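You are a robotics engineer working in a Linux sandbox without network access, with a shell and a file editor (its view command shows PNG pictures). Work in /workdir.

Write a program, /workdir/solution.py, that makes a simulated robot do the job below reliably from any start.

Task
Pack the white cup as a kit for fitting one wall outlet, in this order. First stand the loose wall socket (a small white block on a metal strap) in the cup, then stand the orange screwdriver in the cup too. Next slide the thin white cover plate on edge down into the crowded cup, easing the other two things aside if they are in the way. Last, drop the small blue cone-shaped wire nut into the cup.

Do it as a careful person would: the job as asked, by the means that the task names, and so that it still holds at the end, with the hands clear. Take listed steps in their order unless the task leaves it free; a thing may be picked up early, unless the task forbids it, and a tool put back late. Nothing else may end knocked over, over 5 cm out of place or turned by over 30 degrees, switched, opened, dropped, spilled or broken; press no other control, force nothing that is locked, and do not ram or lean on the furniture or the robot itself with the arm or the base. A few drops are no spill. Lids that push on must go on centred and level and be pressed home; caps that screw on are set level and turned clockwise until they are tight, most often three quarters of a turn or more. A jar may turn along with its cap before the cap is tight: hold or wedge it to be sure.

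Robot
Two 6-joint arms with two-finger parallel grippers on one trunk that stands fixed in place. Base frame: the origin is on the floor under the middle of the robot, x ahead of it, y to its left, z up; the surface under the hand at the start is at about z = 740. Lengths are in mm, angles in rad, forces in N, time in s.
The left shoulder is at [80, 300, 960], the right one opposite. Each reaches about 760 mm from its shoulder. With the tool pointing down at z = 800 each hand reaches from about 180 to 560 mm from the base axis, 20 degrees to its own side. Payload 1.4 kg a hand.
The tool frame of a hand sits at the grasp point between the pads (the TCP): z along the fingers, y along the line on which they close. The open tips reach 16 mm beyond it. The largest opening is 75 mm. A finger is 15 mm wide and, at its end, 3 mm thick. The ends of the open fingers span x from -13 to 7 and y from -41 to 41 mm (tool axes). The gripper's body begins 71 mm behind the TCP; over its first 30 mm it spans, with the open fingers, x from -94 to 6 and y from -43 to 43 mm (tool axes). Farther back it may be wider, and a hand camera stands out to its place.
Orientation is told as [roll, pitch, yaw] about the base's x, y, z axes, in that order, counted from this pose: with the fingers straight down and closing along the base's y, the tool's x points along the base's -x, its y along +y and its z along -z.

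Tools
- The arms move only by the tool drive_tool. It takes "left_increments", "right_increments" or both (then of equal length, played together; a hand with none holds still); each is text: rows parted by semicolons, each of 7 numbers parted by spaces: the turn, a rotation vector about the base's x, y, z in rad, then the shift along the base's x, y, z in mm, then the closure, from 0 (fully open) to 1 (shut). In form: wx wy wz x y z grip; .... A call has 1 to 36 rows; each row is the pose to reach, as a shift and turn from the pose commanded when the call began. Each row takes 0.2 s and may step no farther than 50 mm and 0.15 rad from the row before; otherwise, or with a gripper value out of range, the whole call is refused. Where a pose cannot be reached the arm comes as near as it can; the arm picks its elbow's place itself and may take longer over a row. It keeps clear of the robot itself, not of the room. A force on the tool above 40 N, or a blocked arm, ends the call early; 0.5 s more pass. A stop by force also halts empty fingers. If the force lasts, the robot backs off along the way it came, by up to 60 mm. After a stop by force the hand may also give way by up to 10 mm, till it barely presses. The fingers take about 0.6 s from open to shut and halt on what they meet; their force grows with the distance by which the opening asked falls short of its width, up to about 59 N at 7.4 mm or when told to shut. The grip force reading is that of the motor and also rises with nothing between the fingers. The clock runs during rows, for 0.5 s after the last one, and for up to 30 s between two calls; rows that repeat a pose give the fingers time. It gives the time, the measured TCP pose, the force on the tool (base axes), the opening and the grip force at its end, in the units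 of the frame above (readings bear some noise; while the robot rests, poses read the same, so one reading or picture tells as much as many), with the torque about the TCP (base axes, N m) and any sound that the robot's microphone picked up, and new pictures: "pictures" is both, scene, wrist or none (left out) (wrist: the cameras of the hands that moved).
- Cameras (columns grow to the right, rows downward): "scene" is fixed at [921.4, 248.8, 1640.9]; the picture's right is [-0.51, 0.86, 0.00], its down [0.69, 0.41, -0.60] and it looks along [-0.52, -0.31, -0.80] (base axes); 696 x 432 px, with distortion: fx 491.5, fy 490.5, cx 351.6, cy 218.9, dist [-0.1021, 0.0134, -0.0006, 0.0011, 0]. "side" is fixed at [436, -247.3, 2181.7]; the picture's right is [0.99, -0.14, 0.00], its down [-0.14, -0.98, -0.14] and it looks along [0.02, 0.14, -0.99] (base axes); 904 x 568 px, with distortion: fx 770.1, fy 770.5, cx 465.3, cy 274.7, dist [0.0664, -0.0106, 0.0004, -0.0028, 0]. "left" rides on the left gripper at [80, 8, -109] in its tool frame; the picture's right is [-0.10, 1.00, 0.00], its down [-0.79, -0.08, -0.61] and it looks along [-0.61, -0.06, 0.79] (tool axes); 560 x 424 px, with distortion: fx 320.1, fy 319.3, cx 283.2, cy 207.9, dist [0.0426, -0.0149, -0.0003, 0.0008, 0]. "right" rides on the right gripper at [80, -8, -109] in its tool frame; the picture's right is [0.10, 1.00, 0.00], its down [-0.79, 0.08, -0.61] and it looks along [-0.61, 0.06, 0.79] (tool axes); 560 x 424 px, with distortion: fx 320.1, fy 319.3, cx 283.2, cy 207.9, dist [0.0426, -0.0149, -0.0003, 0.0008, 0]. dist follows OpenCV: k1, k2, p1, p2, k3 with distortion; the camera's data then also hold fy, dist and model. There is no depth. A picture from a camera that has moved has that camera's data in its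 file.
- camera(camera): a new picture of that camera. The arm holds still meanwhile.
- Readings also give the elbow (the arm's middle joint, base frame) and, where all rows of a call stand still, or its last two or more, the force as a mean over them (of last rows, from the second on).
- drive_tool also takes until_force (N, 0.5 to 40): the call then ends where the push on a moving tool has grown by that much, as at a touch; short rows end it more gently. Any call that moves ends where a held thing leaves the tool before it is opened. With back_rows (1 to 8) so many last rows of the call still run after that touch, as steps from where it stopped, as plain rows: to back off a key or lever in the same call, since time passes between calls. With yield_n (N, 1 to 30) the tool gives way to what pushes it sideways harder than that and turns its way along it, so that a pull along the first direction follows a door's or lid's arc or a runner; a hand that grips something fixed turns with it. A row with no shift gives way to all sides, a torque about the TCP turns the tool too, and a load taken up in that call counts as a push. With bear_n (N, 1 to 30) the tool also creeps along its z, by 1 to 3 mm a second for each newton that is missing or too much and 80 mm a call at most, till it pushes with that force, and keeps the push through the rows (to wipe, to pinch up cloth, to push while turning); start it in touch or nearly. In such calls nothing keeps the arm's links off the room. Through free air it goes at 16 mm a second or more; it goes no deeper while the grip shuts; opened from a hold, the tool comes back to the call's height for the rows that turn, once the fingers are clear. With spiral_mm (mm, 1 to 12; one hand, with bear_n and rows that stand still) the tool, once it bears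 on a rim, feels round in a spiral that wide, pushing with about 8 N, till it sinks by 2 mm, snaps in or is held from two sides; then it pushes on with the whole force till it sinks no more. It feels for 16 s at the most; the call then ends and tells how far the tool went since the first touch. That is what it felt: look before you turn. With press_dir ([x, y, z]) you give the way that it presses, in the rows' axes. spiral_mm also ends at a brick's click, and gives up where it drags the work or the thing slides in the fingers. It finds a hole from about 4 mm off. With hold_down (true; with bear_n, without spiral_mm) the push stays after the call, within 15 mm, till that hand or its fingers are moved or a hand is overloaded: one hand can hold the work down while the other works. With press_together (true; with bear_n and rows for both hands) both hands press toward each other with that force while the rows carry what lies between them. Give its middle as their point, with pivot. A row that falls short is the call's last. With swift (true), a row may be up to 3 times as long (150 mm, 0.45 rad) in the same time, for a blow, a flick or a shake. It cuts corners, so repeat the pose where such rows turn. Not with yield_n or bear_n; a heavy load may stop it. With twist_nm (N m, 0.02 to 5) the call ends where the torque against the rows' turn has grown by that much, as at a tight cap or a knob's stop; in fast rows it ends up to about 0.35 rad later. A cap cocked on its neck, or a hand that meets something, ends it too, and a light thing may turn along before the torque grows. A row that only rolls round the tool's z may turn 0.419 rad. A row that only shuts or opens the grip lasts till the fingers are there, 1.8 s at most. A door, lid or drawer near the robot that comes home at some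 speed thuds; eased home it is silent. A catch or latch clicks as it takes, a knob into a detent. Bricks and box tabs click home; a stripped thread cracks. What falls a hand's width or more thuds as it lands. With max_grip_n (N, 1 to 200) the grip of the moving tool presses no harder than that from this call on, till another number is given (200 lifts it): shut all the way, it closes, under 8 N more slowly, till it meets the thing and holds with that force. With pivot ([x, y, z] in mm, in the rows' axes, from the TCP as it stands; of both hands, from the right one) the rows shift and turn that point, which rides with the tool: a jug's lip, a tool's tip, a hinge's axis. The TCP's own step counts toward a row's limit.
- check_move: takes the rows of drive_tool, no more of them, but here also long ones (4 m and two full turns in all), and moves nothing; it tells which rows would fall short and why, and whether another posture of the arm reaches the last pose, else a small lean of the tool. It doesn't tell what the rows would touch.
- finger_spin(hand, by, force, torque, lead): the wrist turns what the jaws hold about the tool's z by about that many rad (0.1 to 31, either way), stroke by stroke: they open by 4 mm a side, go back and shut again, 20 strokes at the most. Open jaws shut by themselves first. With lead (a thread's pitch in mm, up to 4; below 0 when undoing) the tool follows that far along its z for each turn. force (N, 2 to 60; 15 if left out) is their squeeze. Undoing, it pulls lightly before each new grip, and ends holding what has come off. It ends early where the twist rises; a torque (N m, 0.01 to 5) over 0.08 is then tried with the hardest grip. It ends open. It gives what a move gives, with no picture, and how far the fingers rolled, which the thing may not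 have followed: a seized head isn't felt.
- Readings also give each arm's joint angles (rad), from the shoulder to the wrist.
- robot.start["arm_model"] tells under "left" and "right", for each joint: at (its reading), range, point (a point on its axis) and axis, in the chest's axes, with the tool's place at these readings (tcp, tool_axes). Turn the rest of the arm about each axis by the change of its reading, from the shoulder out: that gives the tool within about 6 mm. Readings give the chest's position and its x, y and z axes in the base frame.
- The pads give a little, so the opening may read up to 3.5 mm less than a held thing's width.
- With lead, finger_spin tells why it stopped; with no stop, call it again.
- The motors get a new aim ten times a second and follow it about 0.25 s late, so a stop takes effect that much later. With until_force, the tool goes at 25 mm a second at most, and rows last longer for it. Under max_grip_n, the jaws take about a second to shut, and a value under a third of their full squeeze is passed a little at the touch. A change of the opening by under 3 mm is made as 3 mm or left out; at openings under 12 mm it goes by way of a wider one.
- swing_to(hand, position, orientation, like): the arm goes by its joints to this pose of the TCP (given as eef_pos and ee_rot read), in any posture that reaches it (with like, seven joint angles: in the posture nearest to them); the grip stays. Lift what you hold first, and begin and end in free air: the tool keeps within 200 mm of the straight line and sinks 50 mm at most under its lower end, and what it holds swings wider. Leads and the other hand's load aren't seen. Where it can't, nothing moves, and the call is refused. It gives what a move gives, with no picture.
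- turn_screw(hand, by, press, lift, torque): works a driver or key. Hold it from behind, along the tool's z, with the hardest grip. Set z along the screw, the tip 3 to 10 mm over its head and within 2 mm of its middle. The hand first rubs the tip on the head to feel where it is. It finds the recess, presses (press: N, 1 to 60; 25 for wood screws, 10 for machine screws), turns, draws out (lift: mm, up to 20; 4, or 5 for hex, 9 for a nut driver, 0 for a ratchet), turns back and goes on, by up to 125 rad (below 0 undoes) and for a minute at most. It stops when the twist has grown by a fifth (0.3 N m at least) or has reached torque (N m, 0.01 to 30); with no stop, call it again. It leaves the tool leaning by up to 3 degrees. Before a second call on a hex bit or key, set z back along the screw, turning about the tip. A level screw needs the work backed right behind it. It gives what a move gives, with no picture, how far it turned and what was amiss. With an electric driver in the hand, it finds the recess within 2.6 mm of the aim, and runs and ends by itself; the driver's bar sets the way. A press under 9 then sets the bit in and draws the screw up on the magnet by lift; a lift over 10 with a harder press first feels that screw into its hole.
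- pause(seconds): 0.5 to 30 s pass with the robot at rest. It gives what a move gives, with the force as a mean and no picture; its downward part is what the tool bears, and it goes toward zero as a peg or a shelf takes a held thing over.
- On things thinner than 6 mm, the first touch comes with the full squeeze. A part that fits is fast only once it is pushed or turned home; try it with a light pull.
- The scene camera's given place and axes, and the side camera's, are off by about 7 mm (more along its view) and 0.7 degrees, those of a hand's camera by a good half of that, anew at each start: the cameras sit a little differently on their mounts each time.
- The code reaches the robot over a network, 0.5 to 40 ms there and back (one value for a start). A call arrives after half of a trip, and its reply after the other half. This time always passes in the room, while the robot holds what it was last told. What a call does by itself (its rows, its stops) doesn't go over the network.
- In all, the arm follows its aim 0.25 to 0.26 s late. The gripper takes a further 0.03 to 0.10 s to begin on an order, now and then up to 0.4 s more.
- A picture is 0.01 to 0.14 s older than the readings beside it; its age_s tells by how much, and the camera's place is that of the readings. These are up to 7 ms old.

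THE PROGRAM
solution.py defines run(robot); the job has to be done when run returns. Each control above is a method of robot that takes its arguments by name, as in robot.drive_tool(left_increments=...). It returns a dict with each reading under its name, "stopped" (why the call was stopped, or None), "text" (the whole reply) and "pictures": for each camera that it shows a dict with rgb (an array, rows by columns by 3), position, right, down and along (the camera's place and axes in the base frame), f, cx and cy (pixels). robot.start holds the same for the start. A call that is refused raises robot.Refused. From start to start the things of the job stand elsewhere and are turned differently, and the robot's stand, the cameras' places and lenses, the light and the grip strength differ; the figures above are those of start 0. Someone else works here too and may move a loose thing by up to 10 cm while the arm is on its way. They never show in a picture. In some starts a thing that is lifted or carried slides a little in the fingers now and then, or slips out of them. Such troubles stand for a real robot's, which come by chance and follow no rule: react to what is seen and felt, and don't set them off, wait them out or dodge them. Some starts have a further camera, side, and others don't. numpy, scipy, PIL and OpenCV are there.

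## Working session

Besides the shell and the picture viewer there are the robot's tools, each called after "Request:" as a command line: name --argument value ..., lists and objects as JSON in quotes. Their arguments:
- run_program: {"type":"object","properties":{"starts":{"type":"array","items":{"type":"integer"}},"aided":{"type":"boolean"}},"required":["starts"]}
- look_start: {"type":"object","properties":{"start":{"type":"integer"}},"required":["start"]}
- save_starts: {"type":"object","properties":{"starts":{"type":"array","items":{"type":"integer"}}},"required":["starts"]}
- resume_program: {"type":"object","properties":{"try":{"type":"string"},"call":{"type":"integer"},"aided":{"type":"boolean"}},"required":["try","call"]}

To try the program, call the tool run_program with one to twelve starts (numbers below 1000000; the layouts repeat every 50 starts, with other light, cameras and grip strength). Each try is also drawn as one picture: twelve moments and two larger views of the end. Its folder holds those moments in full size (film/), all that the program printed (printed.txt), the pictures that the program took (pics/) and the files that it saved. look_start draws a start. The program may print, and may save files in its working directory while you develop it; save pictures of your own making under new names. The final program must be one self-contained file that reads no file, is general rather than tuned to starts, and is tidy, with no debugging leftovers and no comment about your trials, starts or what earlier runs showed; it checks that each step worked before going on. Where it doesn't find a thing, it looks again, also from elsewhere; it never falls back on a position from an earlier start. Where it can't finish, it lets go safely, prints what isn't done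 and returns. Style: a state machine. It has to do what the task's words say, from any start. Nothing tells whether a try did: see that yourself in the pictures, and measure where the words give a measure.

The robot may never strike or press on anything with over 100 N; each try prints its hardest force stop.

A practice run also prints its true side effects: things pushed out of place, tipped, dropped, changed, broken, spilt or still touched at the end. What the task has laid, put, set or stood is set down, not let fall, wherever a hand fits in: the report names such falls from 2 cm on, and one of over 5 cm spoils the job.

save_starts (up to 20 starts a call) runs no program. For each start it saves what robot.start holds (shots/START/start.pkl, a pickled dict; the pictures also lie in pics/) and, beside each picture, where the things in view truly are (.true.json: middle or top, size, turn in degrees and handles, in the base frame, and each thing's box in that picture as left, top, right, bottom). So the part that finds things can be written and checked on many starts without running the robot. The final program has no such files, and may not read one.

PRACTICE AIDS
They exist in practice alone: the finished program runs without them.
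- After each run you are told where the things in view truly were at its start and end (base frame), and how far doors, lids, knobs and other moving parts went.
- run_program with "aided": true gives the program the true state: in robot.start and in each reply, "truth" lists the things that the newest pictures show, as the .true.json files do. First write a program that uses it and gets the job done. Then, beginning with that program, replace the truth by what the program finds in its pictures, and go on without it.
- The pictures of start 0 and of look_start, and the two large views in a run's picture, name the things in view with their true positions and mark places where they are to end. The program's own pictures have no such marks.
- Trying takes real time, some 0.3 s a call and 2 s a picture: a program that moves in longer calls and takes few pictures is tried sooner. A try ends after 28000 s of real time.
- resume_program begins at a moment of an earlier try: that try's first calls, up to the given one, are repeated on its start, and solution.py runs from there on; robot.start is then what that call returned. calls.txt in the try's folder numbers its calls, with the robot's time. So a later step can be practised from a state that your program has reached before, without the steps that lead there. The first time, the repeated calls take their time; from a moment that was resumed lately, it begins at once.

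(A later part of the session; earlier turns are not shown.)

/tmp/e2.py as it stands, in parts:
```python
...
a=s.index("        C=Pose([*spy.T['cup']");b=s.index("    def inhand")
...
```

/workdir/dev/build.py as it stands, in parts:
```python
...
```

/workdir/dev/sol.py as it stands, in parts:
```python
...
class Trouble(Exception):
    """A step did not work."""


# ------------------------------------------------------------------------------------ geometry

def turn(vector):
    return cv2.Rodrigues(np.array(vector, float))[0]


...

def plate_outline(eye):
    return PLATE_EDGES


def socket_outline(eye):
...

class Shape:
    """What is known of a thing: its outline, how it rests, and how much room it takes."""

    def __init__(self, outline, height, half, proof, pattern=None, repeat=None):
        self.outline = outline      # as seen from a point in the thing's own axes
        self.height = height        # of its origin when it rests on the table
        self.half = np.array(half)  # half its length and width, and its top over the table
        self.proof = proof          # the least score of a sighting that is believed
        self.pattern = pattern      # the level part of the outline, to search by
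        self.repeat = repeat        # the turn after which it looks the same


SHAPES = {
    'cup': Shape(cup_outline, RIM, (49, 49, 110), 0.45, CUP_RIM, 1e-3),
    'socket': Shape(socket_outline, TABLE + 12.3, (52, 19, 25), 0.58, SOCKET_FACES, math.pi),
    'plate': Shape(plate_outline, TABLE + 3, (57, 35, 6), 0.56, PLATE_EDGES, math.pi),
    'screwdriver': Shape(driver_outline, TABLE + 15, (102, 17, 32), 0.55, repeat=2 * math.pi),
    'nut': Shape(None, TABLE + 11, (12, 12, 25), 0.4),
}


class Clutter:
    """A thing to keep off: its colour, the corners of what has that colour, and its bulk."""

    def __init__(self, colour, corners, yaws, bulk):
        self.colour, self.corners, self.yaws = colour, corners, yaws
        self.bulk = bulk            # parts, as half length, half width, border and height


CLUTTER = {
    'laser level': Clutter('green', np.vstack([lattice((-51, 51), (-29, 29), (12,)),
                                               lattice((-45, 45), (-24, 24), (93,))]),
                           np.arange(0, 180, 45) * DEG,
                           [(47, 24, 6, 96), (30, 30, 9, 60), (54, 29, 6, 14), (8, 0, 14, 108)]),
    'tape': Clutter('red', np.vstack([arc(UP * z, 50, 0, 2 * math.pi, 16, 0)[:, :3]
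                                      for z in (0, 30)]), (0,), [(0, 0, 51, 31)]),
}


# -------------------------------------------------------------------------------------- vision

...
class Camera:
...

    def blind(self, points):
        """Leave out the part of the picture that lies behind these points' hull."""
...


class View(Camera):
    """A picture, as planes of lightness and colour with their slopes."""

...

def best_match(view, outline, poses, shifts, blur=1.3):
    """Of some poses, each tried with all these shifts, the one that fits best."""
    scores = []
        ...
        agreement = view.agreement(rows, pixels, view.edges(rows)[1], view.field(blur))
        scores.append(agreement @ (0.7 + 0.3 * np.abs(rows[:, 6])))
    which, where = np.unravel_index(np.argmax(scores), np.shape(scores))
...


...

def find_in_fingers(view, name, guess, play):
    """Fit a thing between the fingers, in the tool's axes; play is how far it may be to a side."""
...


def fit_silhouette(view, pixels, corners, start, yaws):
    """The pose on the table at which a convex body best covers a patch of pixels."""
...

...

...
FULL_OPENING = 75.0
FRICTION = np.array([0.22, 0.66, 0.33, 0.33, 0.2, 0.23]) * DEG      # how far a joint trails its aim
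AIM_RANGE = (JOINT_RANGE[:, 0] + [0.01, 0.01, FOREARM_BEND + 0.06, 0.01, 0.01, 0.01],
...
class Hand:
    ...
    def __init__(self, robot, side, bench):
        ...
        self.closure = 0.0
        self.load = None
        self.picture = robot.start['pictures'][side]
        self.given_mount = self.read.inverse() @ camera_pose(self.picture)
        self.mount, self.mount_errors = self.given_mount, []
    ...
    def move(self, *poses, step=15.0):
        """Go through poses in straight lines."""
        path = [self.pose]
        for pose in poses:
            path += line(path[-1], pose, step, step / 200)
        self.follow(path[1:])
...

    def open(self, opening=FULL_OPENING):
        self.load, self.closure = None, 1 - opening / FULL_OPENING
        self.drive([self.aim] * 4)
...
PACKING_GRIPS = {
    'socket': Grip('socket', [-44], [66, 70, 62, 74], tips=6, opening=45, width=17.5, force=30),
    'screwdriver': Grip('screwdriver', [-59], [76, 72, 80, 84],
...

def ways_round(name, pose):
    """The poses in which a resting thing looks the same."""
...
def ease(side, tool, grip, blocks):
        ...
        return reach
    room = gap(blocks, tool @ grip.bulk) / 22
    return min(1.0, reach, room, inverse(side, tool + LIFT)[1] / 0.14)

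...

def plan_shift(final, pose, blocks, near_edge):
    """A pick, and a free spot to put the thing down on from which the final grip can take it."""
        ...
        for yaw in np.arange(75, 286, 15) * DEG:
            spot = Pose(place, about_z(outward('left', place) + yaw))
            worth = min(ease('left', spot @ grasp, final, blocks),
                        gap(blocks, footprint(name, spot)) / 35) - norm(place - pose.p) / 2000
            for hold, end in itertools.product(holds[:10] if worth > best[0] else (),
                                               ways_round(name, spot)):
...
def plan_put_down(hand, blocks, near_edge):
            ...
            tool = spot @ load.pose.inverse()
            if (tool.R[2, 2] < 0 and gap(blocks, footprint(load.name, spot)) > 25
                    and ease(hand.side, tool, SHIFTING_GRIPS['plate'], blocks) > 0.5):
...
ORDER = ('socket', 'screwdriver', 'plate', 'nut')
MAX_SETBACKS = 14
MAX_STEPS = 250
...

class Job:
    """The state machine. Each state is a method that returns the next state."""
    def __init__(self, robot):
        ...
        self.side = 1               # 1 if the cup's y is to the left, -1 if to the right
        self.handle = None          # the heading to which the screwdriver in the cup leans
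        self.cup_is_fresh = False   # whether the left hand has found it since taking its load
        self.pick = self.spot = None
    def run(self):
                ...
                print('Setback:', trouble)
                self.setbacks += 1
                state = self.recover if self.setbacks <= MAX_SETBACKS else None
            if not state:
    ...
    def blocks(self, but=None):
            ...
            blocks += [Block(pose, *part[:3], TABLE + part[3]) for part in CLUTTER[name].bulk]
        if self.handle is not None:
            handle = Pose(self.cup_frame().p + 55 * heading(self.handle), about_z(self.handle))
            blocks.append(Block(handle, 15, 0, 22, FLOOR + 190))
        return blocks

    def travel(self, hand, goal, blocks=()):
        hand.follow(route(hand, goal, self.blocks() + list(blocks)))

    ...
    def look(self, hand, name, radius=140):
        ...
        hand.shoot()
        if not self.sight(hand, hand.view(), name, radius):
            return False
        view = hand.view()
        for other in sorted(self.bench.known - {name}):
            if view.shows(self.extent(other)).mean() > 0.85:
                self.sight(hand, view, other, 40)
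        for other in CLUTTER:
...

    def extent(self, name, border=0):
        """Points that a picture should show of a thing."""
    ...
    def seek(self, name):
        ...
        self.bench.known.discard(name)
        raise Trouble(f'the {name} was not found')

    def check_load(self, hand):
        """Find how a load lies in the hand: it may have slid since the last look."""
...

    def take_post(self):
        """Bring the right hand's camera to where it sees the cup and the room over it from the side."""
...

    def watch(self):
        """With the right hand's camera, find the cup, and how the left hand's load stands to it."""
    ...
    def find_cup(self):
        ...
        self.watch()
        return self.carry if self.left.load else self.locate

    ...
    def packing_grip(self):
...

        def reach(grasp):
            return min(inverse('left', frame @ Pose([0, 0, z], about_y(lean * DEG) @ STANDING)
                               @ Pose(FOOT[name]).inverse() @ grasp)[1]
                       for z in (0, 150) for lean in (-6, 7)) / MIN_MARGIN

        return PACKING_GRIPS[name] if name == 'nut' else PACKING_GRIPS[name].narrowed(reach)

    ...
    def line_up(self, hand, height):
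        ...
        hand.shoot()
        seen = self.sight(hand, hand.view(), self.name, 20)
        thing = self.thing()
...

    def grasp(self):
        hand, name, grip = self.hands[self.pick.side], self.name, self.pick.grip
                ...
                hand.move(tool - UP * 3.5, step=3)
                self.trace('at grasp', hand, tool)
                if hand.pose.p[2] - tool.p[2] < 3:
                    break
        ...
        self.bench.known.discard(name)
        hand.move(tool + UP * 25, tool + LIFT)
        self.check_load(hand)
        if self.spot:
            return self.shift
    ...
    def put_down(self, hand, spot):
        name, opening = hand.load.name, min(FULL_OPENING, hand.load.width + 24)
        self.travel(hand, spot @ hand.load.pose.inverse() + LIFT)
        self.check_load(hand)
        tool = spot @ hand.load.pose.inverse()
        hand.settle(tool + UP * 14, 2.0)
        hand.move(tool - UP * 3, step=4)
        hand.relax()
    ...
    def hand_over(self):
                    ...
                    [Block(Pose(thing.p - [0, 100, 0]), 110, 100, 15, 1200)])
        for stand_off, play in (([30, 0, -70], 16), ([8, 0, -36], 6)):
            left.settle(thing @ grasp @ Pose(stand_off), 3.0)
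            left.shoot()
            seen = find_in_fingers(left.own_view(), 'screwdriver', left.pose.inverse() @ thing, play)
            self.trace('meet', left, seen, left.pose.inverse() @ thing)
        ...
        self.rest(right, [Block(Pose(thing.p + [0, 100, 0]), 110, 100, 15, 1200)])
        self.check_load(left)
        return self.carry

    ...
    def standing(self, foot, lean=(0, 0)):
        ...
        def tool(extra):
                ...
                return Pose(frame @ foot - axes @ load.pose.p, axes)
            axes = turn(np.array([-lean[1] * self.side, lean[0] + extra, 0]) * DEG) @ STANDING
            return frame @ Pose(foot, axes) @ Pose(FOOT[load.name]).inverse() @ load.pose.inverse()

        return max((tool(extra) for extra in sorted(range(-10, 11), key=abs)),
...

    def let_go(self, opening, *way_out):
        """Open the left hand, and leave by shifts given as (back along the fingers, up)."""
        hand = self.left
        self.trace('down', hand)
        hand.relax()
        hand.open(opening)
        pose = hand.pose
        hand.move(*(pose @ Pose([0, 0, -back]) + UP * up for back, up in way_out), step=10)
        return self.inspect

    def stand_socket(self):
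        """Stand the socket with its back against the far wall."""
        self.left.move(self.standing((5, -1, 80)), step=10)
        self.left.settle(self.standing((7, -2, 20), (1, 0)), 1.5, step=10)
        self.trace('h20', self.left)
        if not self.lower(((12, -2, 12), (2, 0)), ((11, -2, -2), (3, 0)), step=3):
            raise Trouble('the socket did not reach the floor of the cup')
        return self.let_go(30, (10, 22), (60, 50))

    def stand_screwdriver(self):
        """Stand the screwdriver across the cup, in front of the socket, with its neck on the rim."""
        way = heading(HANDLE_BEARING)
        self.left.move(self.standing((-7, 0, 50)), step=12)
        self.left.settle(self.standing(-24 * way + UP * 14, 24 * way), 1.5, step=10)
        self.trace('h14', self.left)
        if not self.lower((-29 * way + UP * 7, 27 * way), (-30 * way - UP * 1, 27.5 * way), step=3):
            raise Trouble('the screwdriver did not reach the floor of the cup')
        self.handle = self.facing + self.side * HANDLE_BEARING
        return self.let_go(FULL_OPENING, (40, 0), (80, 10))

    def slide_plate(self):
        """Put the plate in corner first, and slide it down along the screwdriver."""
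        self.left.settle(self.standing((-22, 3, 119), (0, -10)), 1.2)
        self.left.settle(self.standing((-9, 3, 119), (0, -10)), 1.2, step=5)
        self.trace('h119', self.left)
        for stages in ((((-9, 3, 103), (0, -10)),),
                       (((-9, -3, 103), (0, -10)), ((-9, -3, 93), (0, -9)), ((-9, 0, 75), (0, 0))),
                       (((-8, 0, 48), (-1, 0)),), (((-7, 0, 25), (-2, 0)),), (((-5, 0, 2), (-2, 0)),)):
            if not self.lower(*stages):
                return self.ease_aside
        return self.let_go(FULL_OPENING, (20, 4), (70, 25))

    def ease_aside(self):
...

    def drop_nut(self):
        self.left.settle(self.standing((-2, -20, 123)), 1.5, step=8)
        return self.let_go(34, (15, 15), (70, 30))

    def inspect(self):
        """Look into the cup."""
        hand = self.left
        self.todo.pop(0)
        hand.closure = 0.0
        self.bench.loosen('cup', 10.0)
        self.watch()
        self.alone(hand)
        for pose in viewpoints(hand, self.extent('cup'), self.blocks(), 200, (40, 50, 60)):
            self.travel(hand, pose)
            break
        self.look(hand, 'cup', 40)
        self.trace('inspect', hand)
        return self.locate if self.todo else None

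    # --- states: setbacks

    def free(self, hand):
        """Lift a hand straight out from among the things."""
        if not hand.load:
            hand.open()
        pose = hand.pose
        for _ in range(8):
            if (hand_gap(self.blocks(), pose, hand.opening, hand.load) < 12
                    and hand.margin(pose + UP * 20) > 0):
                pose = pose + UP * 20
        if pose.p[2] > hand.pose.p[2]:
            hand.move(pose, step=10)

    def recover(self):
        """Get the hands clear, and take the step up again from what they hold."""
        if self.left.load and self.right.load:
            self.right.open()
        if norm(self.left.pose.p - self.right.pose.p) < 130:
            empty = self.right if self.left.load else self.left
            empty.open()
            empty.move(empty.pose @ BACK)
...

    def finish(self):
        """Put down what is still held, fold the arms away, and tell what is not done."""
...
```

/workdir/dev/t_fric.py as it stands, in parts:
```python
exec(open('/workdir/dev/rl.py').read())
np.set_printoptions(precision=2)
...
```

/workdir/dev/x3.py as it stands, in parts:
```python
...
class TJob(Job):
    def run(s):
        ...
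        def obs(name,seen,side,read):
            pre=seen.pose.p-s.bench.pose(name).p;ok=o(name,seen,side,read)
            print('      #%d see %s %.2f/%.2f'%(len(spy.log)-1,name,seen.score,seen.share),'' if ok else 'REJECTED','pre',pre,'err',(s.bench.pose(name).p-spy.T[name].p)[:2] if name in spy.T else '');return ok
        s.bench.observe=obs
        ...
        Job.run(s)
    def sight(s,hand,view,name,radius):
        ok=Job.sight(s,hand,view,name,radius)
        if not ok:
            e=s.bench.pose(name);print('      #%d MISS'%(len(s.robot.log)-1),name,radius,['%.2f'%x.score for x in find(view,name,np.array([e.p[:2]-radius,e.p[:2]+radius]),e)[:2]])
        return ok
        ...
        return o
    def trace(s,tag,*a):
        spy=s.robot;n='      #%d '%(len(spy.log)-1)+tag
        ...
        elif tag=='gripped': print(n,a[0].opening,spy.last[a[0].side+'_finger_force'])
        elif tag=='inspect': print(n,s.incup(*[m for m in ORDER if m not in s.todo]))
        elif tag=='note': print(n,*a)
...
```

View /workdir/dev/m1.png

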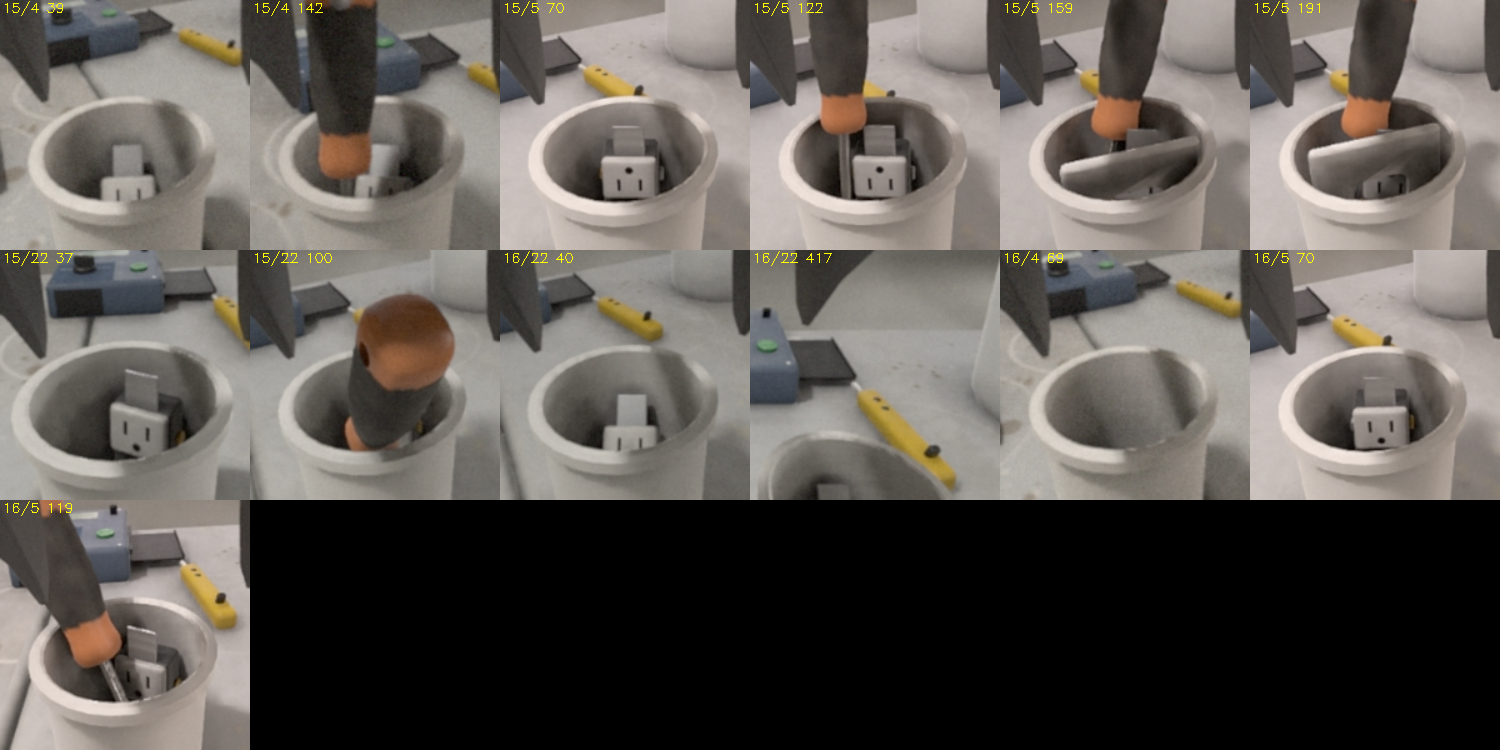

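```bash
cd /workdir; cat dev/ed.py; cat dev/mk.py; cp -r dev/src dev/src_016; cat > /tmp/e.py <<'E'
exec(open('/workdir/dev/ed.py').read())
# ---- shapes: feet and stances
between(S,"class Shape:","class Clutter:",'''class Shape:
    """What is known of a thing: its outline, how it rests, and how much room it takes."""

    def __init__(self, outline, height, half, proof, pattern=None, repeat=None):
        self.outline = outline      # as seen from a point in the thing's own axes
        self.height = height        # of its origin when it rests on the table
        self.half = np.array(half)  # half its length and width, and its top over the table
        self.proof = proof          # the least score of a sighting that is believed
        self.pattern = pattern      # the level part of the outline, to search by
        self.repeat = repeat        # the turn after which it looks the same


SHAPES = {
    'cup': Shape(cup_outline, RIM, (49, 49, 110), 0.45, CUP_RIM, 1e-3),
    'socket': Shape(socket_outline, TABLE + 12.3, (52, 19, 25), 0.58, SOCKET_FACES, math.pi),
    'plate': Shape(plate_outline, TABLE + 3, (57, 35, 6), 0.56, PLATE_EDGES, math.pi),
    'screwdriver': Shape(driver_outline, TABLE + 15, (102, 17, 32), 0.55, repeat=2 * math.pi),
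    'nut': Shape(None, TABLE + 11, (12, 12, 25), 0.4),
}

# The cup's axes: x away from the left shoulder, z up from its floor.
FOOT = {'socket': [52, 0, 7.2], 'screwdriver': [102, 0, 0], 'plate': [57, 0, 0], 'nut': [0, 0, 0]}
STANDING = np.array([[0.0, 0, -1], [0, -1, 0], [-1, 0, 0]])


def stood(name, foot, lean=(0, 0)):
    """A thing with its foot on a place in the cup, leaning toward x and y by so many degrees."""
    axes = turn(np.array([-lean[1], lean[0], 0]) * DEG) @ STANDING
    return Pose(foot, axes) @ Pose(FOOT[name]).inverse()


def stances(name):
    """The ways in which a thing may have come to rest in the cup."""
    if name == 'socket':
        yaws = range(-30, 31, 10)
        poses = [stood(name, (17 - 1.3 * lean, 0, 0), (lean, 0)) for lean in range(2, 43, 5)]
    elif name == 'screwdriver':
        yaws = range(0, 360, 8)
        poses = [stood(name, (28 - 2.05 * lean, 0, 0), (lean, 0)) for lean in (12, 20, 28)]
    else:
        yaws = range(-40, 41, 8)
        poses = [stood(name, (-4, 0, 0), (lean, 0)) for lean in range(-8, 11, 2)]
    return [Pose(R=about_z(yaw * DEG)) @ pose for yaw in yaws for pose in poses]


''')
# ---- vision
sub(V,'''def best_match(view, outline, poses, shifts, blur=1.3):
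    """Of some poses, each tried with all these shifts, the one that fits best."""''','''def best_match(view, outline, poses, shifts, blur=1.3, play=math.inf):
    """Of some poses, each tried with all these shifts, the one that fits best.

    Shifts longer than the play count as less likely.
    """''')
sub(V,"        scores.append(agreement @ (0.7 + 0.3 * np.abs(rows[:, 6])))","        scores.append(agreement @ (0.7 + 0.3 * np.abs(rows[:, 6])) - ((shifts / play) ** 2).sum(1))")
between(V,"def find_in_fingers(","def fit_silhouette(",'''def find_in_fingers(view, name, guess, aside):
    """Fit a thing that the fingers are coming to, in the tool's axes."""
    poses = [guess.turned_about(guess @ [(guess.inverse().p)[0], 0, 0],
                                about_y(tip * DEG) @ about_z(swing * DEG))
             for tip in range(-28, 29, 4) for swing in (0, -4, 4)]
    steps = np.arange(-16, 17, 2)
    shifts = lattice(steps, steps[abs(steps) <= aside], steps)
    return fit(view, aloft(name), best_match(view, aloft(name), poses, shifts, 2, 10),
               (4, 2, 4, 2, 6, 2))


def find_held(view, name, tool, held):
    """Fit a thing in a hand that is seen from the side: where it was gripped, unless it has slid."""
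    sightings = []
    for swing, slip in ((6, 8), (39, 22)):
        poses = [tool @ held.turned_about(np.zeros(3), about_y(tip * DEG))
                 for tip in range(-swing, swing + 1, 3)]
        steps = np.arange(-slip, slip + 1, 2)
        guess = best_match(view, aloft(name), poses, lattice(steps, (0,), steps), play=12)
        sightings.append(fit(view, aloft(name), guess, (4, 1.5, 4, 1, 2.5, 1.5), (3, 2, 2)))
    gripped, slid = sightings
    return slid if slid.score > gripped.score + 0.06 else gripped


def find_in_cup(view, name):
    """Fit a thing that stands in the cup, in the cup's axes."""
    near = bearing(view.pose.p)
    view.clear *= 1 - view.cover(np.vstack([arc(UP * z, 49, near - 1.6, near + 1.6, 12, 0)[:, :3]
                                            for z in (0, RIM - FLOOR)])) * (1 - view.cover(MOUTH))
    steps = (-4, -2, 0, 2, 4)
    guess = best_match(view, aloft(name), stances(name), lattice(steps, steps, (0,)))
    return fit(view, aloft(name), guess, (3, 3, 2, 3, 3, 3), (3, 2, 2))


''')
between(V,"    def blind(self, points):","class View(",'''    def cover(self, points, border=1):
        """The part of the picture that these points' hull takes up."""
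        mask, hull = np.zeros_like(self.clear), cv2.convexHull(self.project(points).astype(np.int32))
        return cv2.polylines(cv2.fillConvexPoly(mask, hull, 1), [hull], True, 1, border)

    def blind(self, points):
        """Leave out the part of the picture that lies behind these points' hull."""
        self.clear *= 1 - self.cover(points, 7)


''')
sub(S,"\n\n\ndef plate_outline","\nMOUTH = CUP_RIM[:40, :3] + UP * (RIM - FLOOR)\n\n\ndef plate_outline")
# ---- hand
sub(H,"np.array([0.22, 0.66, 0.33, 0.33, 0.2, 0.23]) * DEG      #","np.array([0.14, 0.64, 0.28, 0.18, 0.13, 0.15]) * DEG    #")
sub(H,"        self.load = None\n        self.picture","        self.load = None\n        self.trail = []                 # where its straight moves began, since it last travelled\n        self.picture")
sub(H,"        path = [self.pose]\n","        path = [self.pose]\n        self.trail.append(self.pose)\n")
sub(H,'''    def open(self, opening=FULL_OPENING):
''','''    def loosen_grip(self):
        """Take the squeeze off, so that the load is let go without a jolt."""
        self.drive([self.aim] * 2, max_grip_n=2)

    def open(self, opening=FULL_OPENING):
''')
# ---- plan
sub(P,"Grip('socket', [-44], [66, 70, 62, 74],","Grip('socket', [-45.5], [62, 66, 58, 70],")
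sub(P,'''            spot = Pose(place, about_z(outward('left', place) + yaw))
            worth = min(ease('left', spot @ grasp, final, blocks),
                        gap(blocks, footprint(name, spot)) / 35) - norm(place - pose.p) / 2000
''','''            spot = Pose(place, about_z(outward('left', place) + yaw))
            worth = min(ease('left', spot @ grasp, final, blocks),
                        room(name, spot, blocks, near_edge)) - norm(place - pose.p) / 2000
''')
sub(P,'''def plan_shift(''','''def room(name, spot, blocks, near_edge):
    """How well a spot on the table takes a thing: 1 with room to spare, 0 at the limit."""
    points = footprint(name, spot)
    return min(gap(blocks, points) / 35, (points[:, 0].min() - near_edge + 6) / 8)


def plan_shift(''')
sub(P,"gap(blocks, footprint(load.name, spot)) > 25","room(load.name, spot, blocks, near_edge) > 0.7")
sub(P,"    room = gap(blocks, tool @ grip.bulk) / 22\n    return min(1.0, reach, room, inverse","    clearance = gap(blocks, tool @ grip.bulk) / 22\n    return min(1.0, reach, clearance, inverse")
sub(P,'''def ways_round(''','''def straddle(tool, side, out, up):
    """A grasp rolled about one fingertip so that the other is raised, then shifted out and up."""
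    across = side * tool.R[:, 1]
    tip = tool @ [0, side * FULL_OPENING / 2, 16]
    return tool.turned_about(tip, turn(np.cross(UP, across) * 9 * DEG)) + (across * out + UP * up)


def ways_round(''')
E
python3 /tmp/e.py
```

```text
def sub(f,a,b,n=1):
    s=open('/workdir/dev/src/'+f).read();assert s.count(a)>=1,(f,a);assert n==0 or s.count(a)==n,(f,a,s.count(a));open('/workdir/dev/src/'+f,'w').write(s.replace(a,b))
def between(f,a,b,new):
    s=open('/workdir/dev/src/'+f).read();i=s.index(a);j=s.index(b,i) if b else len(s);open('/workdir/dev/src/'+f,'w').write(s[:i]+new+s[j:])
G,S,V,B,H,P,J='01_geometry.py 02_shapes.py 03_vision.py 04_bench.py 05_hand.py 06_plan.py 07_job.py'.split()
"""mk.py [RUN CALL STATE] [extra files]: practice build, optionally resuming from a snapshot"""
import sys,pickle,base64;sys.path.insert(0,'/workdir/dev')
import build
a=sys.argv[1:];snap=''
if a and not a[0].endswith('.py'):
    S=pickle.load(open('/workdir/runs/%s/snaps.pkl'%a[0],'rb'));k=(int(a[1]),a[2]);a=a[3:]
    snap='\nSNAP=(%d,%r)\n'%(k[0],base64.b64encode(S[k]).decode())
build.build(''.join(open(f).read() for f in ['/workdir/dev/x_common.py','/workdir/dev/x3.py']+a)+snap)
build.build('','/workdir/dev/sol.py')
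```

```bash
cd /workdir; cat > /tmp/e.py <<'E'
exec(open('/workdir/dev/ed.py').read())
between(J,"MAX_SETBACKS","class Job:",'''PATIENCE = 14           # how many setbacks the job may have
MAX_STEPS = 250
BACK = Pose([0, 0, -70])

# Places of a thing's foot in the cup's axes, with y toward the side that the screwdriver's handle
# is to lean to, and the least and most lean toward x that a thing has on its way in.
HOVER = {'socket': (3, 0, 128), 'screwdriver': (-18, 0, 128), 'plate': (-24, 0, 128),
         'nut': (-12, -14, 145)}
LEANS = {'socket': (1, 5), 'screwdriver': (-1, 9), 'plate': (-4, 2)}
HANDLE_BEARING = 72 * DEG


''')
sub(G,'''    """A step did not work."""
''','''    """A step did not work."""
    weight = 1


class Missing(Trouble):
    """A search of the whole bench did not find a thing."""
    weight = 5
''')
sub(J,"self.setbacks += 1\n                state = self.recover if self.setbacks <= MAX_SETBACKS else None","self.setbacks += getattr(trouble, 'weight', 1)\n                state = self.recover if self.setbacks <= PATIENCE else None")
sub(J,"raise Trouble(f'the {name} was not found')","raise Missing(f'the {name} was not found')")
sub(J,"        self.handle = None          # the heading to which the screwdriver in the cup leans\n","        self.packed = {}            # how the things stand in the cup, in its axes\n")
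between(J,"        if self.handle is not None:","        return blocks",'''        if 'screwdriver' in self.packed:
            neck, butt = self.cup_frame() @ self.packed['screwdriver'] @ [[-5, 0, 0], [-102, 0, 0]]
            blocks.append(Block(Pose((neck + butt) / 2, about_z(bearing(butt - neck))),
                                norm((butt - neck)[:2]) / 2, 0, 18, butt[2] + 8))
''')
sub(J,"        hand.follow(route(hand, goal, self.blocks() + list(blocks)))","        hand.trail = []\n        hand.follow(route(hand, goal, self.blocks() + list(blocks)))")
sub(J,'''        view = hand.view()
        for other in sorted''','''        view = self.table_view(hand)
        for other in sorted''')
sub(J,"        if not self.sight(hand, hand.view(), name, radius):","        if not self.sight(hand, hand.view() if name == 'cup' else self.table_view(hand), name, radius):")
sub(J,"            if view.shows(self.extent(other)).mean() > 0.85:\n                self.sight(hand, view, other, 40)","            view = hand.view() if other == 'cup' else self.table_view(hand)\n            if view.shows(self.extent(other)).mean() > 0.85:\n                self.sight(hand, view, other, 40)")
between(J,"    def sight(","    def extent(",'''    def sight(self, hand, name, radius, hidden=lambda view: view):
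        """Find a thing in a hand's last picture, within a radius of where it is thought to be."""
        view, expected = hidden(hand.view()), self.bench.pose(name)
        if name != 'cup' and self.name != ORDER[0]:
            view.blind(self.cup_frame() @ MOUTH)
        window = np.array([expected.p[:2] - radius, expected.p[:2] + radius])
        for seen in find(view, name, window, expected)[:2]:
            from_tool = hand.pose.inverse() @ seen.pose
            if seen.score > SHAPES[name].proof and self.bench.observe(name, seen, hand.side, hand.read):
                if name != 'cup':
                    self.near_edge = min(self.near_edge,
                                         footprint(name, self.bench.pose(name))[:, 0].min())
                return hand.pose @ from_tool
        return None

    def look(self, hand, name, radius=140):
        """Take a picture and find a thing in it, and also whatever else it shows well."""
        hand.shoot()
        seen = self.sight(hand, name, radius)
        if seen:
            view = hand.view()
            for other in sorted(self.bench.known - {name}):
                if view.shows(self.extent(other)).mean() > 0.85:
                    self.sight(hand, other, 40)
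            for other in CLUTTER:
                self.note_clutter(view, other)
        return seen is not None

''')
between(J,"    def check_load(","    def take_post(","")
between(J,"    def watch(","    def trace(",'''    def cup_view(self, hand, cup):
        """A hand's last picture in the cup's axes, given where that picture shows the cup."""
        tool = self.cup_frame().inverse() @ (hand.pose - (cup.p - self.bench.pose('cup').p))
        return hand.shade(View(hand.picture, tool @ hand.mount), tool)

    def watch(self):
        """With the right hand's camera, find the cup, and how the left hand's load stands to it."""
        left, right, load = self.left, self.right, self.left.load
        right.shoot()
        cup = self.sight(right, 'cup', 130, lambda view: left.shade(view, left.pose))
        if cup and load and load.name != 'nut':
            tool = self.cup_frame().inverse() @ left.pose
            view = left.shade(self.cup_view(right, cup), tool, load=False)
            seen = find_held(view, load.name, tool, load.pose)
            self.trace('watch', left, seen, tool)
            if seen.score > 0.33:
                load.pose = tool.inverse() @ seen.pose
        return cup is not None

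''')
between(J,"        def reach(grasp):","        return PACKING_GRIPS[name] if",'''        def reach(grasp):
            return min(inverse('left', frame @ stood(name, UP * z, (lean, 0)) @ grasp)[1]
                       for z in (0, 150) for lean in LEANS[name]) / MIN_MARGIN

''')
sub(J,"self.sight(hand, hand.view(), self.name, 20)","self.sight(hand, self.name, 20)")
between(J,"    def grasp(self):","        self.trace('at grasp', hand, tool)\n        hand.grip",'''    def span_plate(self, hand, tool):
        """Get the fingers down on both sides of the plate: one against its edge, then the other."""
        def freedom(side):
            pose = straddle(tool, side, 5, 3)
            return min(hand.margin(pose) / 0.1,
                       gap(self.blocks(but='plate'), pose @ self.pick.grip.bulk) / 15)

        side = max((1, -1), key=freedom)
        hand.move(straddle(tool, side, 5, 12), step=5)
        hand.settle(straddle(tool, side, 5, 3), 1.2, step=4)
        hand.move(straddle(tool, side, -4.5, 2.5), step=3)
        self.trace('at grasp', hand, tool)
        tool = tool - side * 4.5 * tool.R[:, 1]
        hand.move(tool + UP * 2, tool - UP * 3, step=3)
        hand.relax()

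    def grasp(self):
        hand, name, grip = self.hands[self.pick.side], self.name, self.pick.grip
        thing = self.line_up(hand, 20 if name == 'plate' else 32)
        tool = thing @ self.pick.grasp
        if name == 'plate':
            self.span_plate(hand, tool)
        else:
            hand.settle(tool + UP * 10, 1.2, step=8)
            hand.move(tool, step=4)
''')
sub(J,"        hand.move(tool + UP * 25, tool + LIFT)\n        self.check_load(hand)\n","        hand.move(tool + UP * 25, tool + LIFT)\n")
between(J,"        self.travel(hand, spot @ hand.load.pose.inverse() + LIFT)","        hand.settle(tool + UP * 14",'''        tool = spot @ hand.load.pose.inverse()
        self.travel(hand, tool + LIFT)
''')
sub(J,"        self.check_load(left)\n","")
sub(J,"for stand_off, play in","for stand_off, aside in");sub(J,"left.pose.inverse() @ thing, play)","left.pose.inverse() @ thing, aside)")
sub(J,'''            axes = turn(np.array([-lean[1] * self.side, lean[0] + extra, 0]) * DEG) @ STANDING
            return frame @ Pose(foot, axes) @ Pose(FOOT[load.name]).inverse() @ load.pose.inverse()
''','''            return (frame @ stood(load.name, foot, (lean[0] + extra, lean[1] * self.side))
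                    @ load.pose.inverse())
''')
between(J,"    def let_go(","    def slide_plate(",'''    def let_go(self, opening, *way_out):
        """Open the left hand, and leave by shifts given as (back along the fingers, up)."""
        hand, load = self.left, self.left.load
        self.trace('down', hand)
        hand.loosen_grip()
        self.packed[load.name] = self.cup_frame().inverse() @ hand.pose @ load.pose
        hand.open(opening)
        pose = hand.pose
        hand.move(*(pose @ Pose([0, 0, -back]) + UP * up for back, up in way_out), step=10)
        return self.inspect

    def stand_socket(self):
        """Stand the socket with its back to the far wall, leaning so that the fingers clear the rim."""
        slant = math.degrees(math.acos(self.left.load.pose.R[2, 0]))
        lean = min(max(4, slant - 64), 8)
        x = 14 - 1.5 * lean
        self.left.move(self.standing((3, -1, 80), (1, 0)), step=10)
        self.left.settle(self.standing((x - 1, -2, 16), (lean, 0)), 1.5, step=10)
        self.trace('h16', self.left)
        if not self.lower(((x, -2, -3), (lean, 0)), step=3):
            raise Trouble('the socket did not reach the floor of the cup')
        return self.let_go(30, (10, 22), (60, 50))

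    def stand_screwdriver(self):
        """Stand the screwdriver across the cup, in front of the socket, with its neck on the rim.

        On the way its tip sweeps the floor, which sets the socket up again if its foot has slid out.
        """
        way = heading(HANDLE_BEARING)
        self.left.settle(self.standing((-25, 0, 50), (5, 0)), 1.5, step=12)
        if not self.lower(((-30, 0, 30), (6, 0)), ((-30, 0, 13), (6, 0))):
            raise Trouble('something was in the way of the screwdriver')
        self.left.move(self.standing((1, 0, 13)), step=4)
        self.trace('swept', self.left)
        self.left.settle(self.standing(-24 * way + UP * 14, 24 * way), 2.0, step=8)
        self.trace('h14', self.left)
        if not self.lower((-29 * way + UP * 7, 27 * way), (-30 * way - UP * 1, 27.5 * way), step=3):
            raise Trouble('the screwdriver did not reach the floor of the cup')
        self.left.relax()
        return self.let_go(FULL_OPENING, (40, 0), (80, 10))

''')
sub(J,"                return self.ease_aside\n","                return self.ease_aside\n        self.left.relax()\n")
between(J,"    def drop_nut(","    def finish(",'''    def drop_nut(self):
        """Drop the nut before the plate, or behind it if the plate leans on the near rim."""
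        top = self.packed['plate'] @ [-57, 0, 0]
        self.left.settle(self.standing((-25, -4, 123) if top[0] > -11 else (2, -21, 123)), 1.5, step=8)
        return self.let_go(34, (15, 15), (70, 30))

    def inspect(self):
        """Make sure that the cup still stands, and that the thing is in it and not beside it."""
        hand, name = self.left, self.name
        hand.closure = 0.0
        self.bench.loosen('cup', 10.0)
        self.watch()
        self.alone(hand)
        if not self.visit(hand, 'cup'):
            self.seek('cup')
        view = self.cup_view(hand, self.sight(hand, 'cup', 20) or self.bench.pose('cup'))
        seen = find_in_cup(view, name) if name != 'nut' else None
        self.trace('inspect', hand, seen)
        if seen and seen.score > 0.3:
            self.packed[name] = seen.pose
        elif self.lies_by_cup(name) or name not in self.packed:
            self.packed.pop(name, None)
            return self.locate
        self.bench.known.discard(name)
        self.todo.pop(0)
        return self.locate if self.todo else None

    def lies_by_cup(self, name):
        self.survey()
        for hint in self.hints[name][:2]:
            if norm((hint.p - self.cup_frame().p)[:2]) < 250:
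                self.bench.put(name, hint)
                if self.visit(self.looker(name), name):
                    return True
        return False

    # --- states: setbacks

    def free(self, hand):
        """Take a hand out from among the things, back along the way that it came."""
        if hand.closure == 1 and not hand.load:
            hand.open(min(FULL_OPENING, hand.opening + 12))
        way = []
        for pose in [hand.pose] + hand.trail[::-1]:
            way.append(pose)
            if hand_gap(self.blocks(), pose, hand.opening, hand.load) > 12:
                break
        if way[1:]:
            hand.move(*way[1:], step=8)

    def recover(self):
        """Get the hands clear, and take the step up again from what they hold."""
        left, right = self.left, self.right
        lost_at_cup = (self.name in self.bench.known and 'cup' in self.bench.known and norm(
            (self.bench.pose(self.name).p - self.cup_frame().p)[:2]) < 60)
        if left.load and right.load:
            right.open()
        if norm(left.pose.p - right.pose.p) < 130:
            empty = right if left.load else left
            empty.open()
            empty.move(empty.pose @ BACK)
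        for hand in self.hands.values():
            self.free(hand)
        if left.load or right.load:
            self.bench.loosen('cup', 10.0)
            return self.shift if self.spot else self.find_cup if left.load else self.hand_over
        if 'cup' not in self.bench.known:
            return self.find_cup
        return self.inspect if lost_at_cup or self.name in self.packed else self.locate

''')
sub(J,"        return self.carry if self.left.load else self.locate","        if self.name in self.packed:\n            return self.inspect\n        return self.carry if self.left.load else self.locate")
s=open('/workdir/dev/x3.py').read()
s=s.replace('''    def sight(s,hand,view,name,radius):
        ok=Job.sight(s,hand,view,name,radius)
        if not ok:
''','''    def sight(s,hand,name,radius,*a):
        ok=Job.sight(s,hand,name,radius,*a)
        if not ok:
            view=a[0](hand.view()) if a else hand.view()
''')
s=s.replace("""print(n,s.incup(*[m for m in ORDER if m not in s.todo]))""","""print(n,a[1] and '%.2f/%.2f mid %s lean %s'%(a[1].score,a[1].share,a[1].pose.p.round(),np.degrees(-a[1].pose.R[:2,0]).round()),s.incup(*[m for m in ORDER if m not in s.todo[1:]][::-1]))""")
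open('/workdir/dev/x3.py','w').write(s)
E
python3 /tmp/e.py; python3 dev/build.py; cat > dev/t_cup.py <<'E'
exec(open('/workdir/dev/rl.py').read())
ims=[]
for run in sys.argv[1:]:
    R=Run(run)
    for i in R.calls('inspect')[:3]:
        h=R.hand('left',i);J=h.J;name=R.name_at(i-1) if run>'022' else J['todo'][0];v=h.view();e=h.bench.pose('cup');c=find(v,'cup',np.array([e.p[:2]-30,e.p[:2]+30]),e)[0].pose
        C=Pose([*e.p[:2],FLOOR],about_z(J['facing'])).inverse();tool=C@(h.pose-(c.p-e.p));v=h.shade(View(h.picture,tool@h.mount),tool)
        s=find_in_cup(v,name);t=R.truth(i,name);ct=R.truth(i,'cup');ct=ct.get('top',ct.get('centre'));Ct=Pose([*ct[:2],FLOOR],about_z(J['facing'])).inverse()
        print(run,i,name,'%.2f/%.2f'%(s.score,s.share),s.pose.p.round(),np.degrees(-s.pose.R[:2,0]).round(),'true',(Ct@t['centre']).round(),t.get('tilt'),' others',['%s %.2f'%(n[:3],find_in_cup(h.shade(View(h.picture,tool@h.mount),tool),n).score) for n in ORDER[ORDER.index(name)+1:3]])
        ims.append(cv2.resize(overlay(h.picture,v,outline_at(v,aloft(name),s.pose),size=250)[::-1,::-1],(250,250)))
while len(ims)%6: ims.append(ims[0]*0)
cv2.imwrite('/workdir/dev/m1.png',np.vstack([np.hstack(ims[k:k+6]) for k in range(0,len(ims),6)]))
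E
python3 dev/t_cup.py 015_start4 015_start5 015_start22 016_start4 016_start5
```

```text
015_start4 39 screwdriver 0.18/0.57 [-22.   6.  88.] [-26.   5.] true [  40. -474.   11.] 0  others ['pla 0.15']
015_start4 142 plate 0.09/0.30 [-6. -9. 57.] [-2. -4.] true [-233. -224.   -1.] 0  others []
015_start5 70 screwdriver 0.15/0.58 [-23.   4.  90.] [-27.   5.] true [  56. -455.   11.] 0  others ['pla 0.09']
015_start5 122 plate 0.18/0.43 [ 8.  0. 55.] [6. 2.] true [-181. -148.   -1.] 0  others []Traceback (most recent call last):
  File "/workdir/dev/t_cup.py", line 8, in <module>
    s=find_in_cup(v,name);t=R.truth(i,name);ct=R.truth(i,'cup');ct=ct.get('top',ct.get('centre'));Ct=Pose([*ct[:2],FLOOR],about_z(J['facing'])).inverse()
  File "<string>", line 732, in find_in_cup
  File "<string>", line 512, in best_match
  File "<string>", line 502, in outline_at
  File "<string>", line 696, in outline
TypeError: 'NoneType' object is not callable
```

```bash
cd /workdir; sed -i "s/for i in R.calls('inspect')\[:3\]:/for name,i in zip(ORDER,R.calls('inspect')[:3]):/; s/name=R.name_at(i-1) if run>'022' else J\['todo'\]\[0\];//" dev/t_cup.py; python3 dev/t_cup.py 015_start4 015_start5 015_start22 016_start4 016_start5
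```

```text
015_start4 39 socket 0.83/0.30 [ 6.  0. 34.] [37. -3.] true [ 4.  0. 36.] 50  others ['scr 0.18', 'pla 0.15']
015_start4 142 screwdriver 0.35/0.83 [27.  6. 95.] [20.  8.] true [-12.  14. 101.] 94  others ['pla 0.09']
015_start5 70 socket 0.78/0.50 [23. -3. 52.] [ 4. -0.] true [22. -2. 52.] 86  others ['scr 0.15', 'pla 0.09']
015_start5 122 screwdriver 0.57/0.86 [30. 13. 99.] [13.  2.] true [ 26.  18. 101.] 94  others ['pla 0.18']
015_start5 159 plate 0.48/0.23 [-13.  -3.  56.] [-2.  0.] true [-13.  -3.  57.] 96  others []
015_start22 37 socket 0.75/0.44 [21. -0. 51.] [ 8. -0.] true [21. -1. 51.] 85  others ['scr 0.11', 'pla 0.16']
015_start22 100 screwdriver 0.40/0.77 [-16.  -1.  92.] [-27.  -8.] true [-16.  -1.  90.] 92  others ['pla 0.14']
016_start4 69 socket 0.15/0.37 [ 16. -15.  51.] [2. 0.] true [ 2.  1. 42.] 134  others ['scr 0.22', 'pla 0.19']
016_start5 70 socket 0.73/0.49 [23. -4. 52.] [ 4. -0.] true [21. -4. 52.] 87  others ['scr 0.12', 'pla 0.18']
016_start5 119 screwdriver 0.77/0.55 [ 7. 19. 91.] [ 8. 26.] true [ 7. 15. 89.] 95  others ['pla 0.16']
```

View /workdir/dev/m1.png

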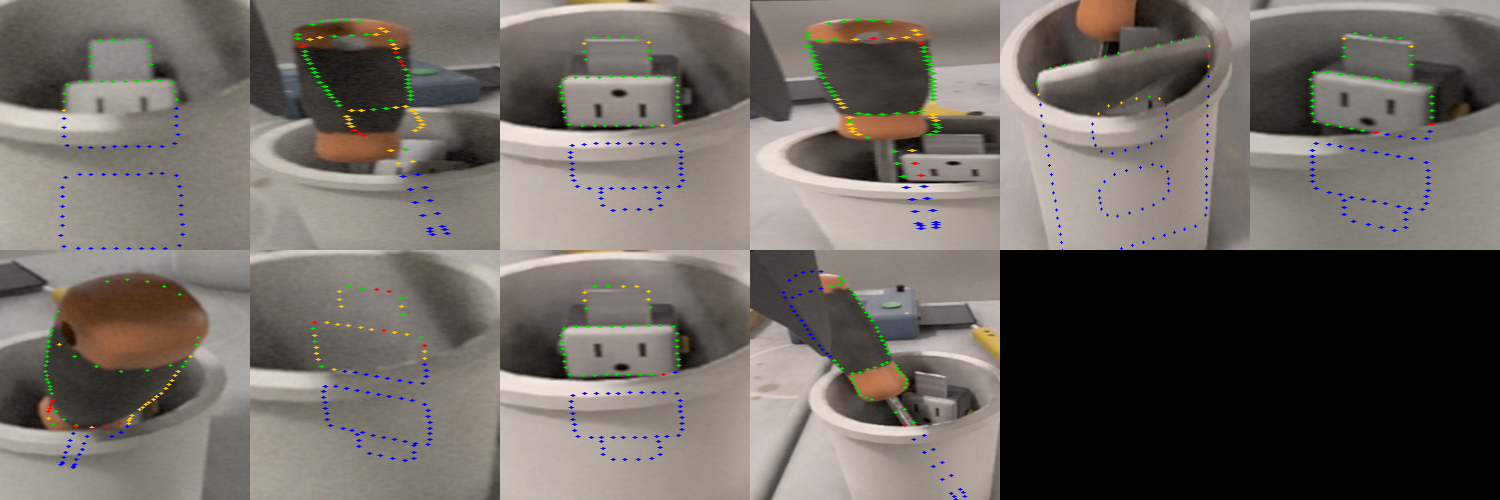

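```bash
cd /workdir; cat > /tmp/e.py <<'E'
exec(open('/workdir/dev/ed.py').read())
sub(J,'''        way = heading(HANDLE_BEARING)
        self.left.settle(self.standing((-25, 0, 50), (5, 0)), 1.5, step=12)
        if not self.lower(((-30, 0, 30), (6, 0)), ((-30, 0, 13), (6, 0))):
''','''        way = heading(HANDLE_BEARING)
        sweep = heading(self.side * bearing(-self.packed['socket'].R[:, 2]))
        self.left.settle(self.standing(-25 * sweep + UP * 50, (5, 0)), 1.5, step=12)
        if not self.lower(*((-30 * sweep + UP * z, (6, 0)) for z in (30, 13))):
''')
E
python3 /tmp/e.py; python3 dev/mk.py; cat dev/t_plan.py
```

```text
from ov import *
from truths import truth
import time
N={'cup':'cup','socket':'socket','plate':'plate','screwdriver':'driver','nut':'nut'}
print(inverse('left',resting_pose('left')),hand_gap([CHEST],resting_pose('left'),75))
for s in map(int,sys.argv[1:]) if len(sys.argv)>1 else range(40):
    T=truth(s);P={n:Pose([*T[k][0][:2],SHAPES[n].height],about_z(T[k][1]+(math.pi/2 if n in('plate','socket') else 0))) for n,k in N.items()}
    clutter=[CHEST,Block(Pose(T['tape'][0]),0,0,52,772)]+([Block(Pose(T['laser'][0]),0,0,70,850)] if 'laser' in T else [])
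    edge=min(footprint(n,p)[:,0].min() for n,p in P.items());out='%2d'%s
    for n in('socket','screwdriver','plate','nut'):
        pose=P.pop(n);bl=clutter+[thing_block(m,p) for m,p in P.items()]
        k=picks(['right' if n=='screwdriver' else 'left'],PACKING_GRIPS[n],pose,bl);w=k[0].worth if k else 0
        out+=' | %s %.2f'%(n[:3],w)
        if w<.5 and n in SHIFTING_GRIPS:
            t=time.time();b,h,e=plan_shift(n,pose,bl,edge);out+=' shift %.2f'%b+(' %s %d,%d %.0fs'%(h.side[0],*e.p[:2],time.time()-t) if h else '')
    print(out)
```

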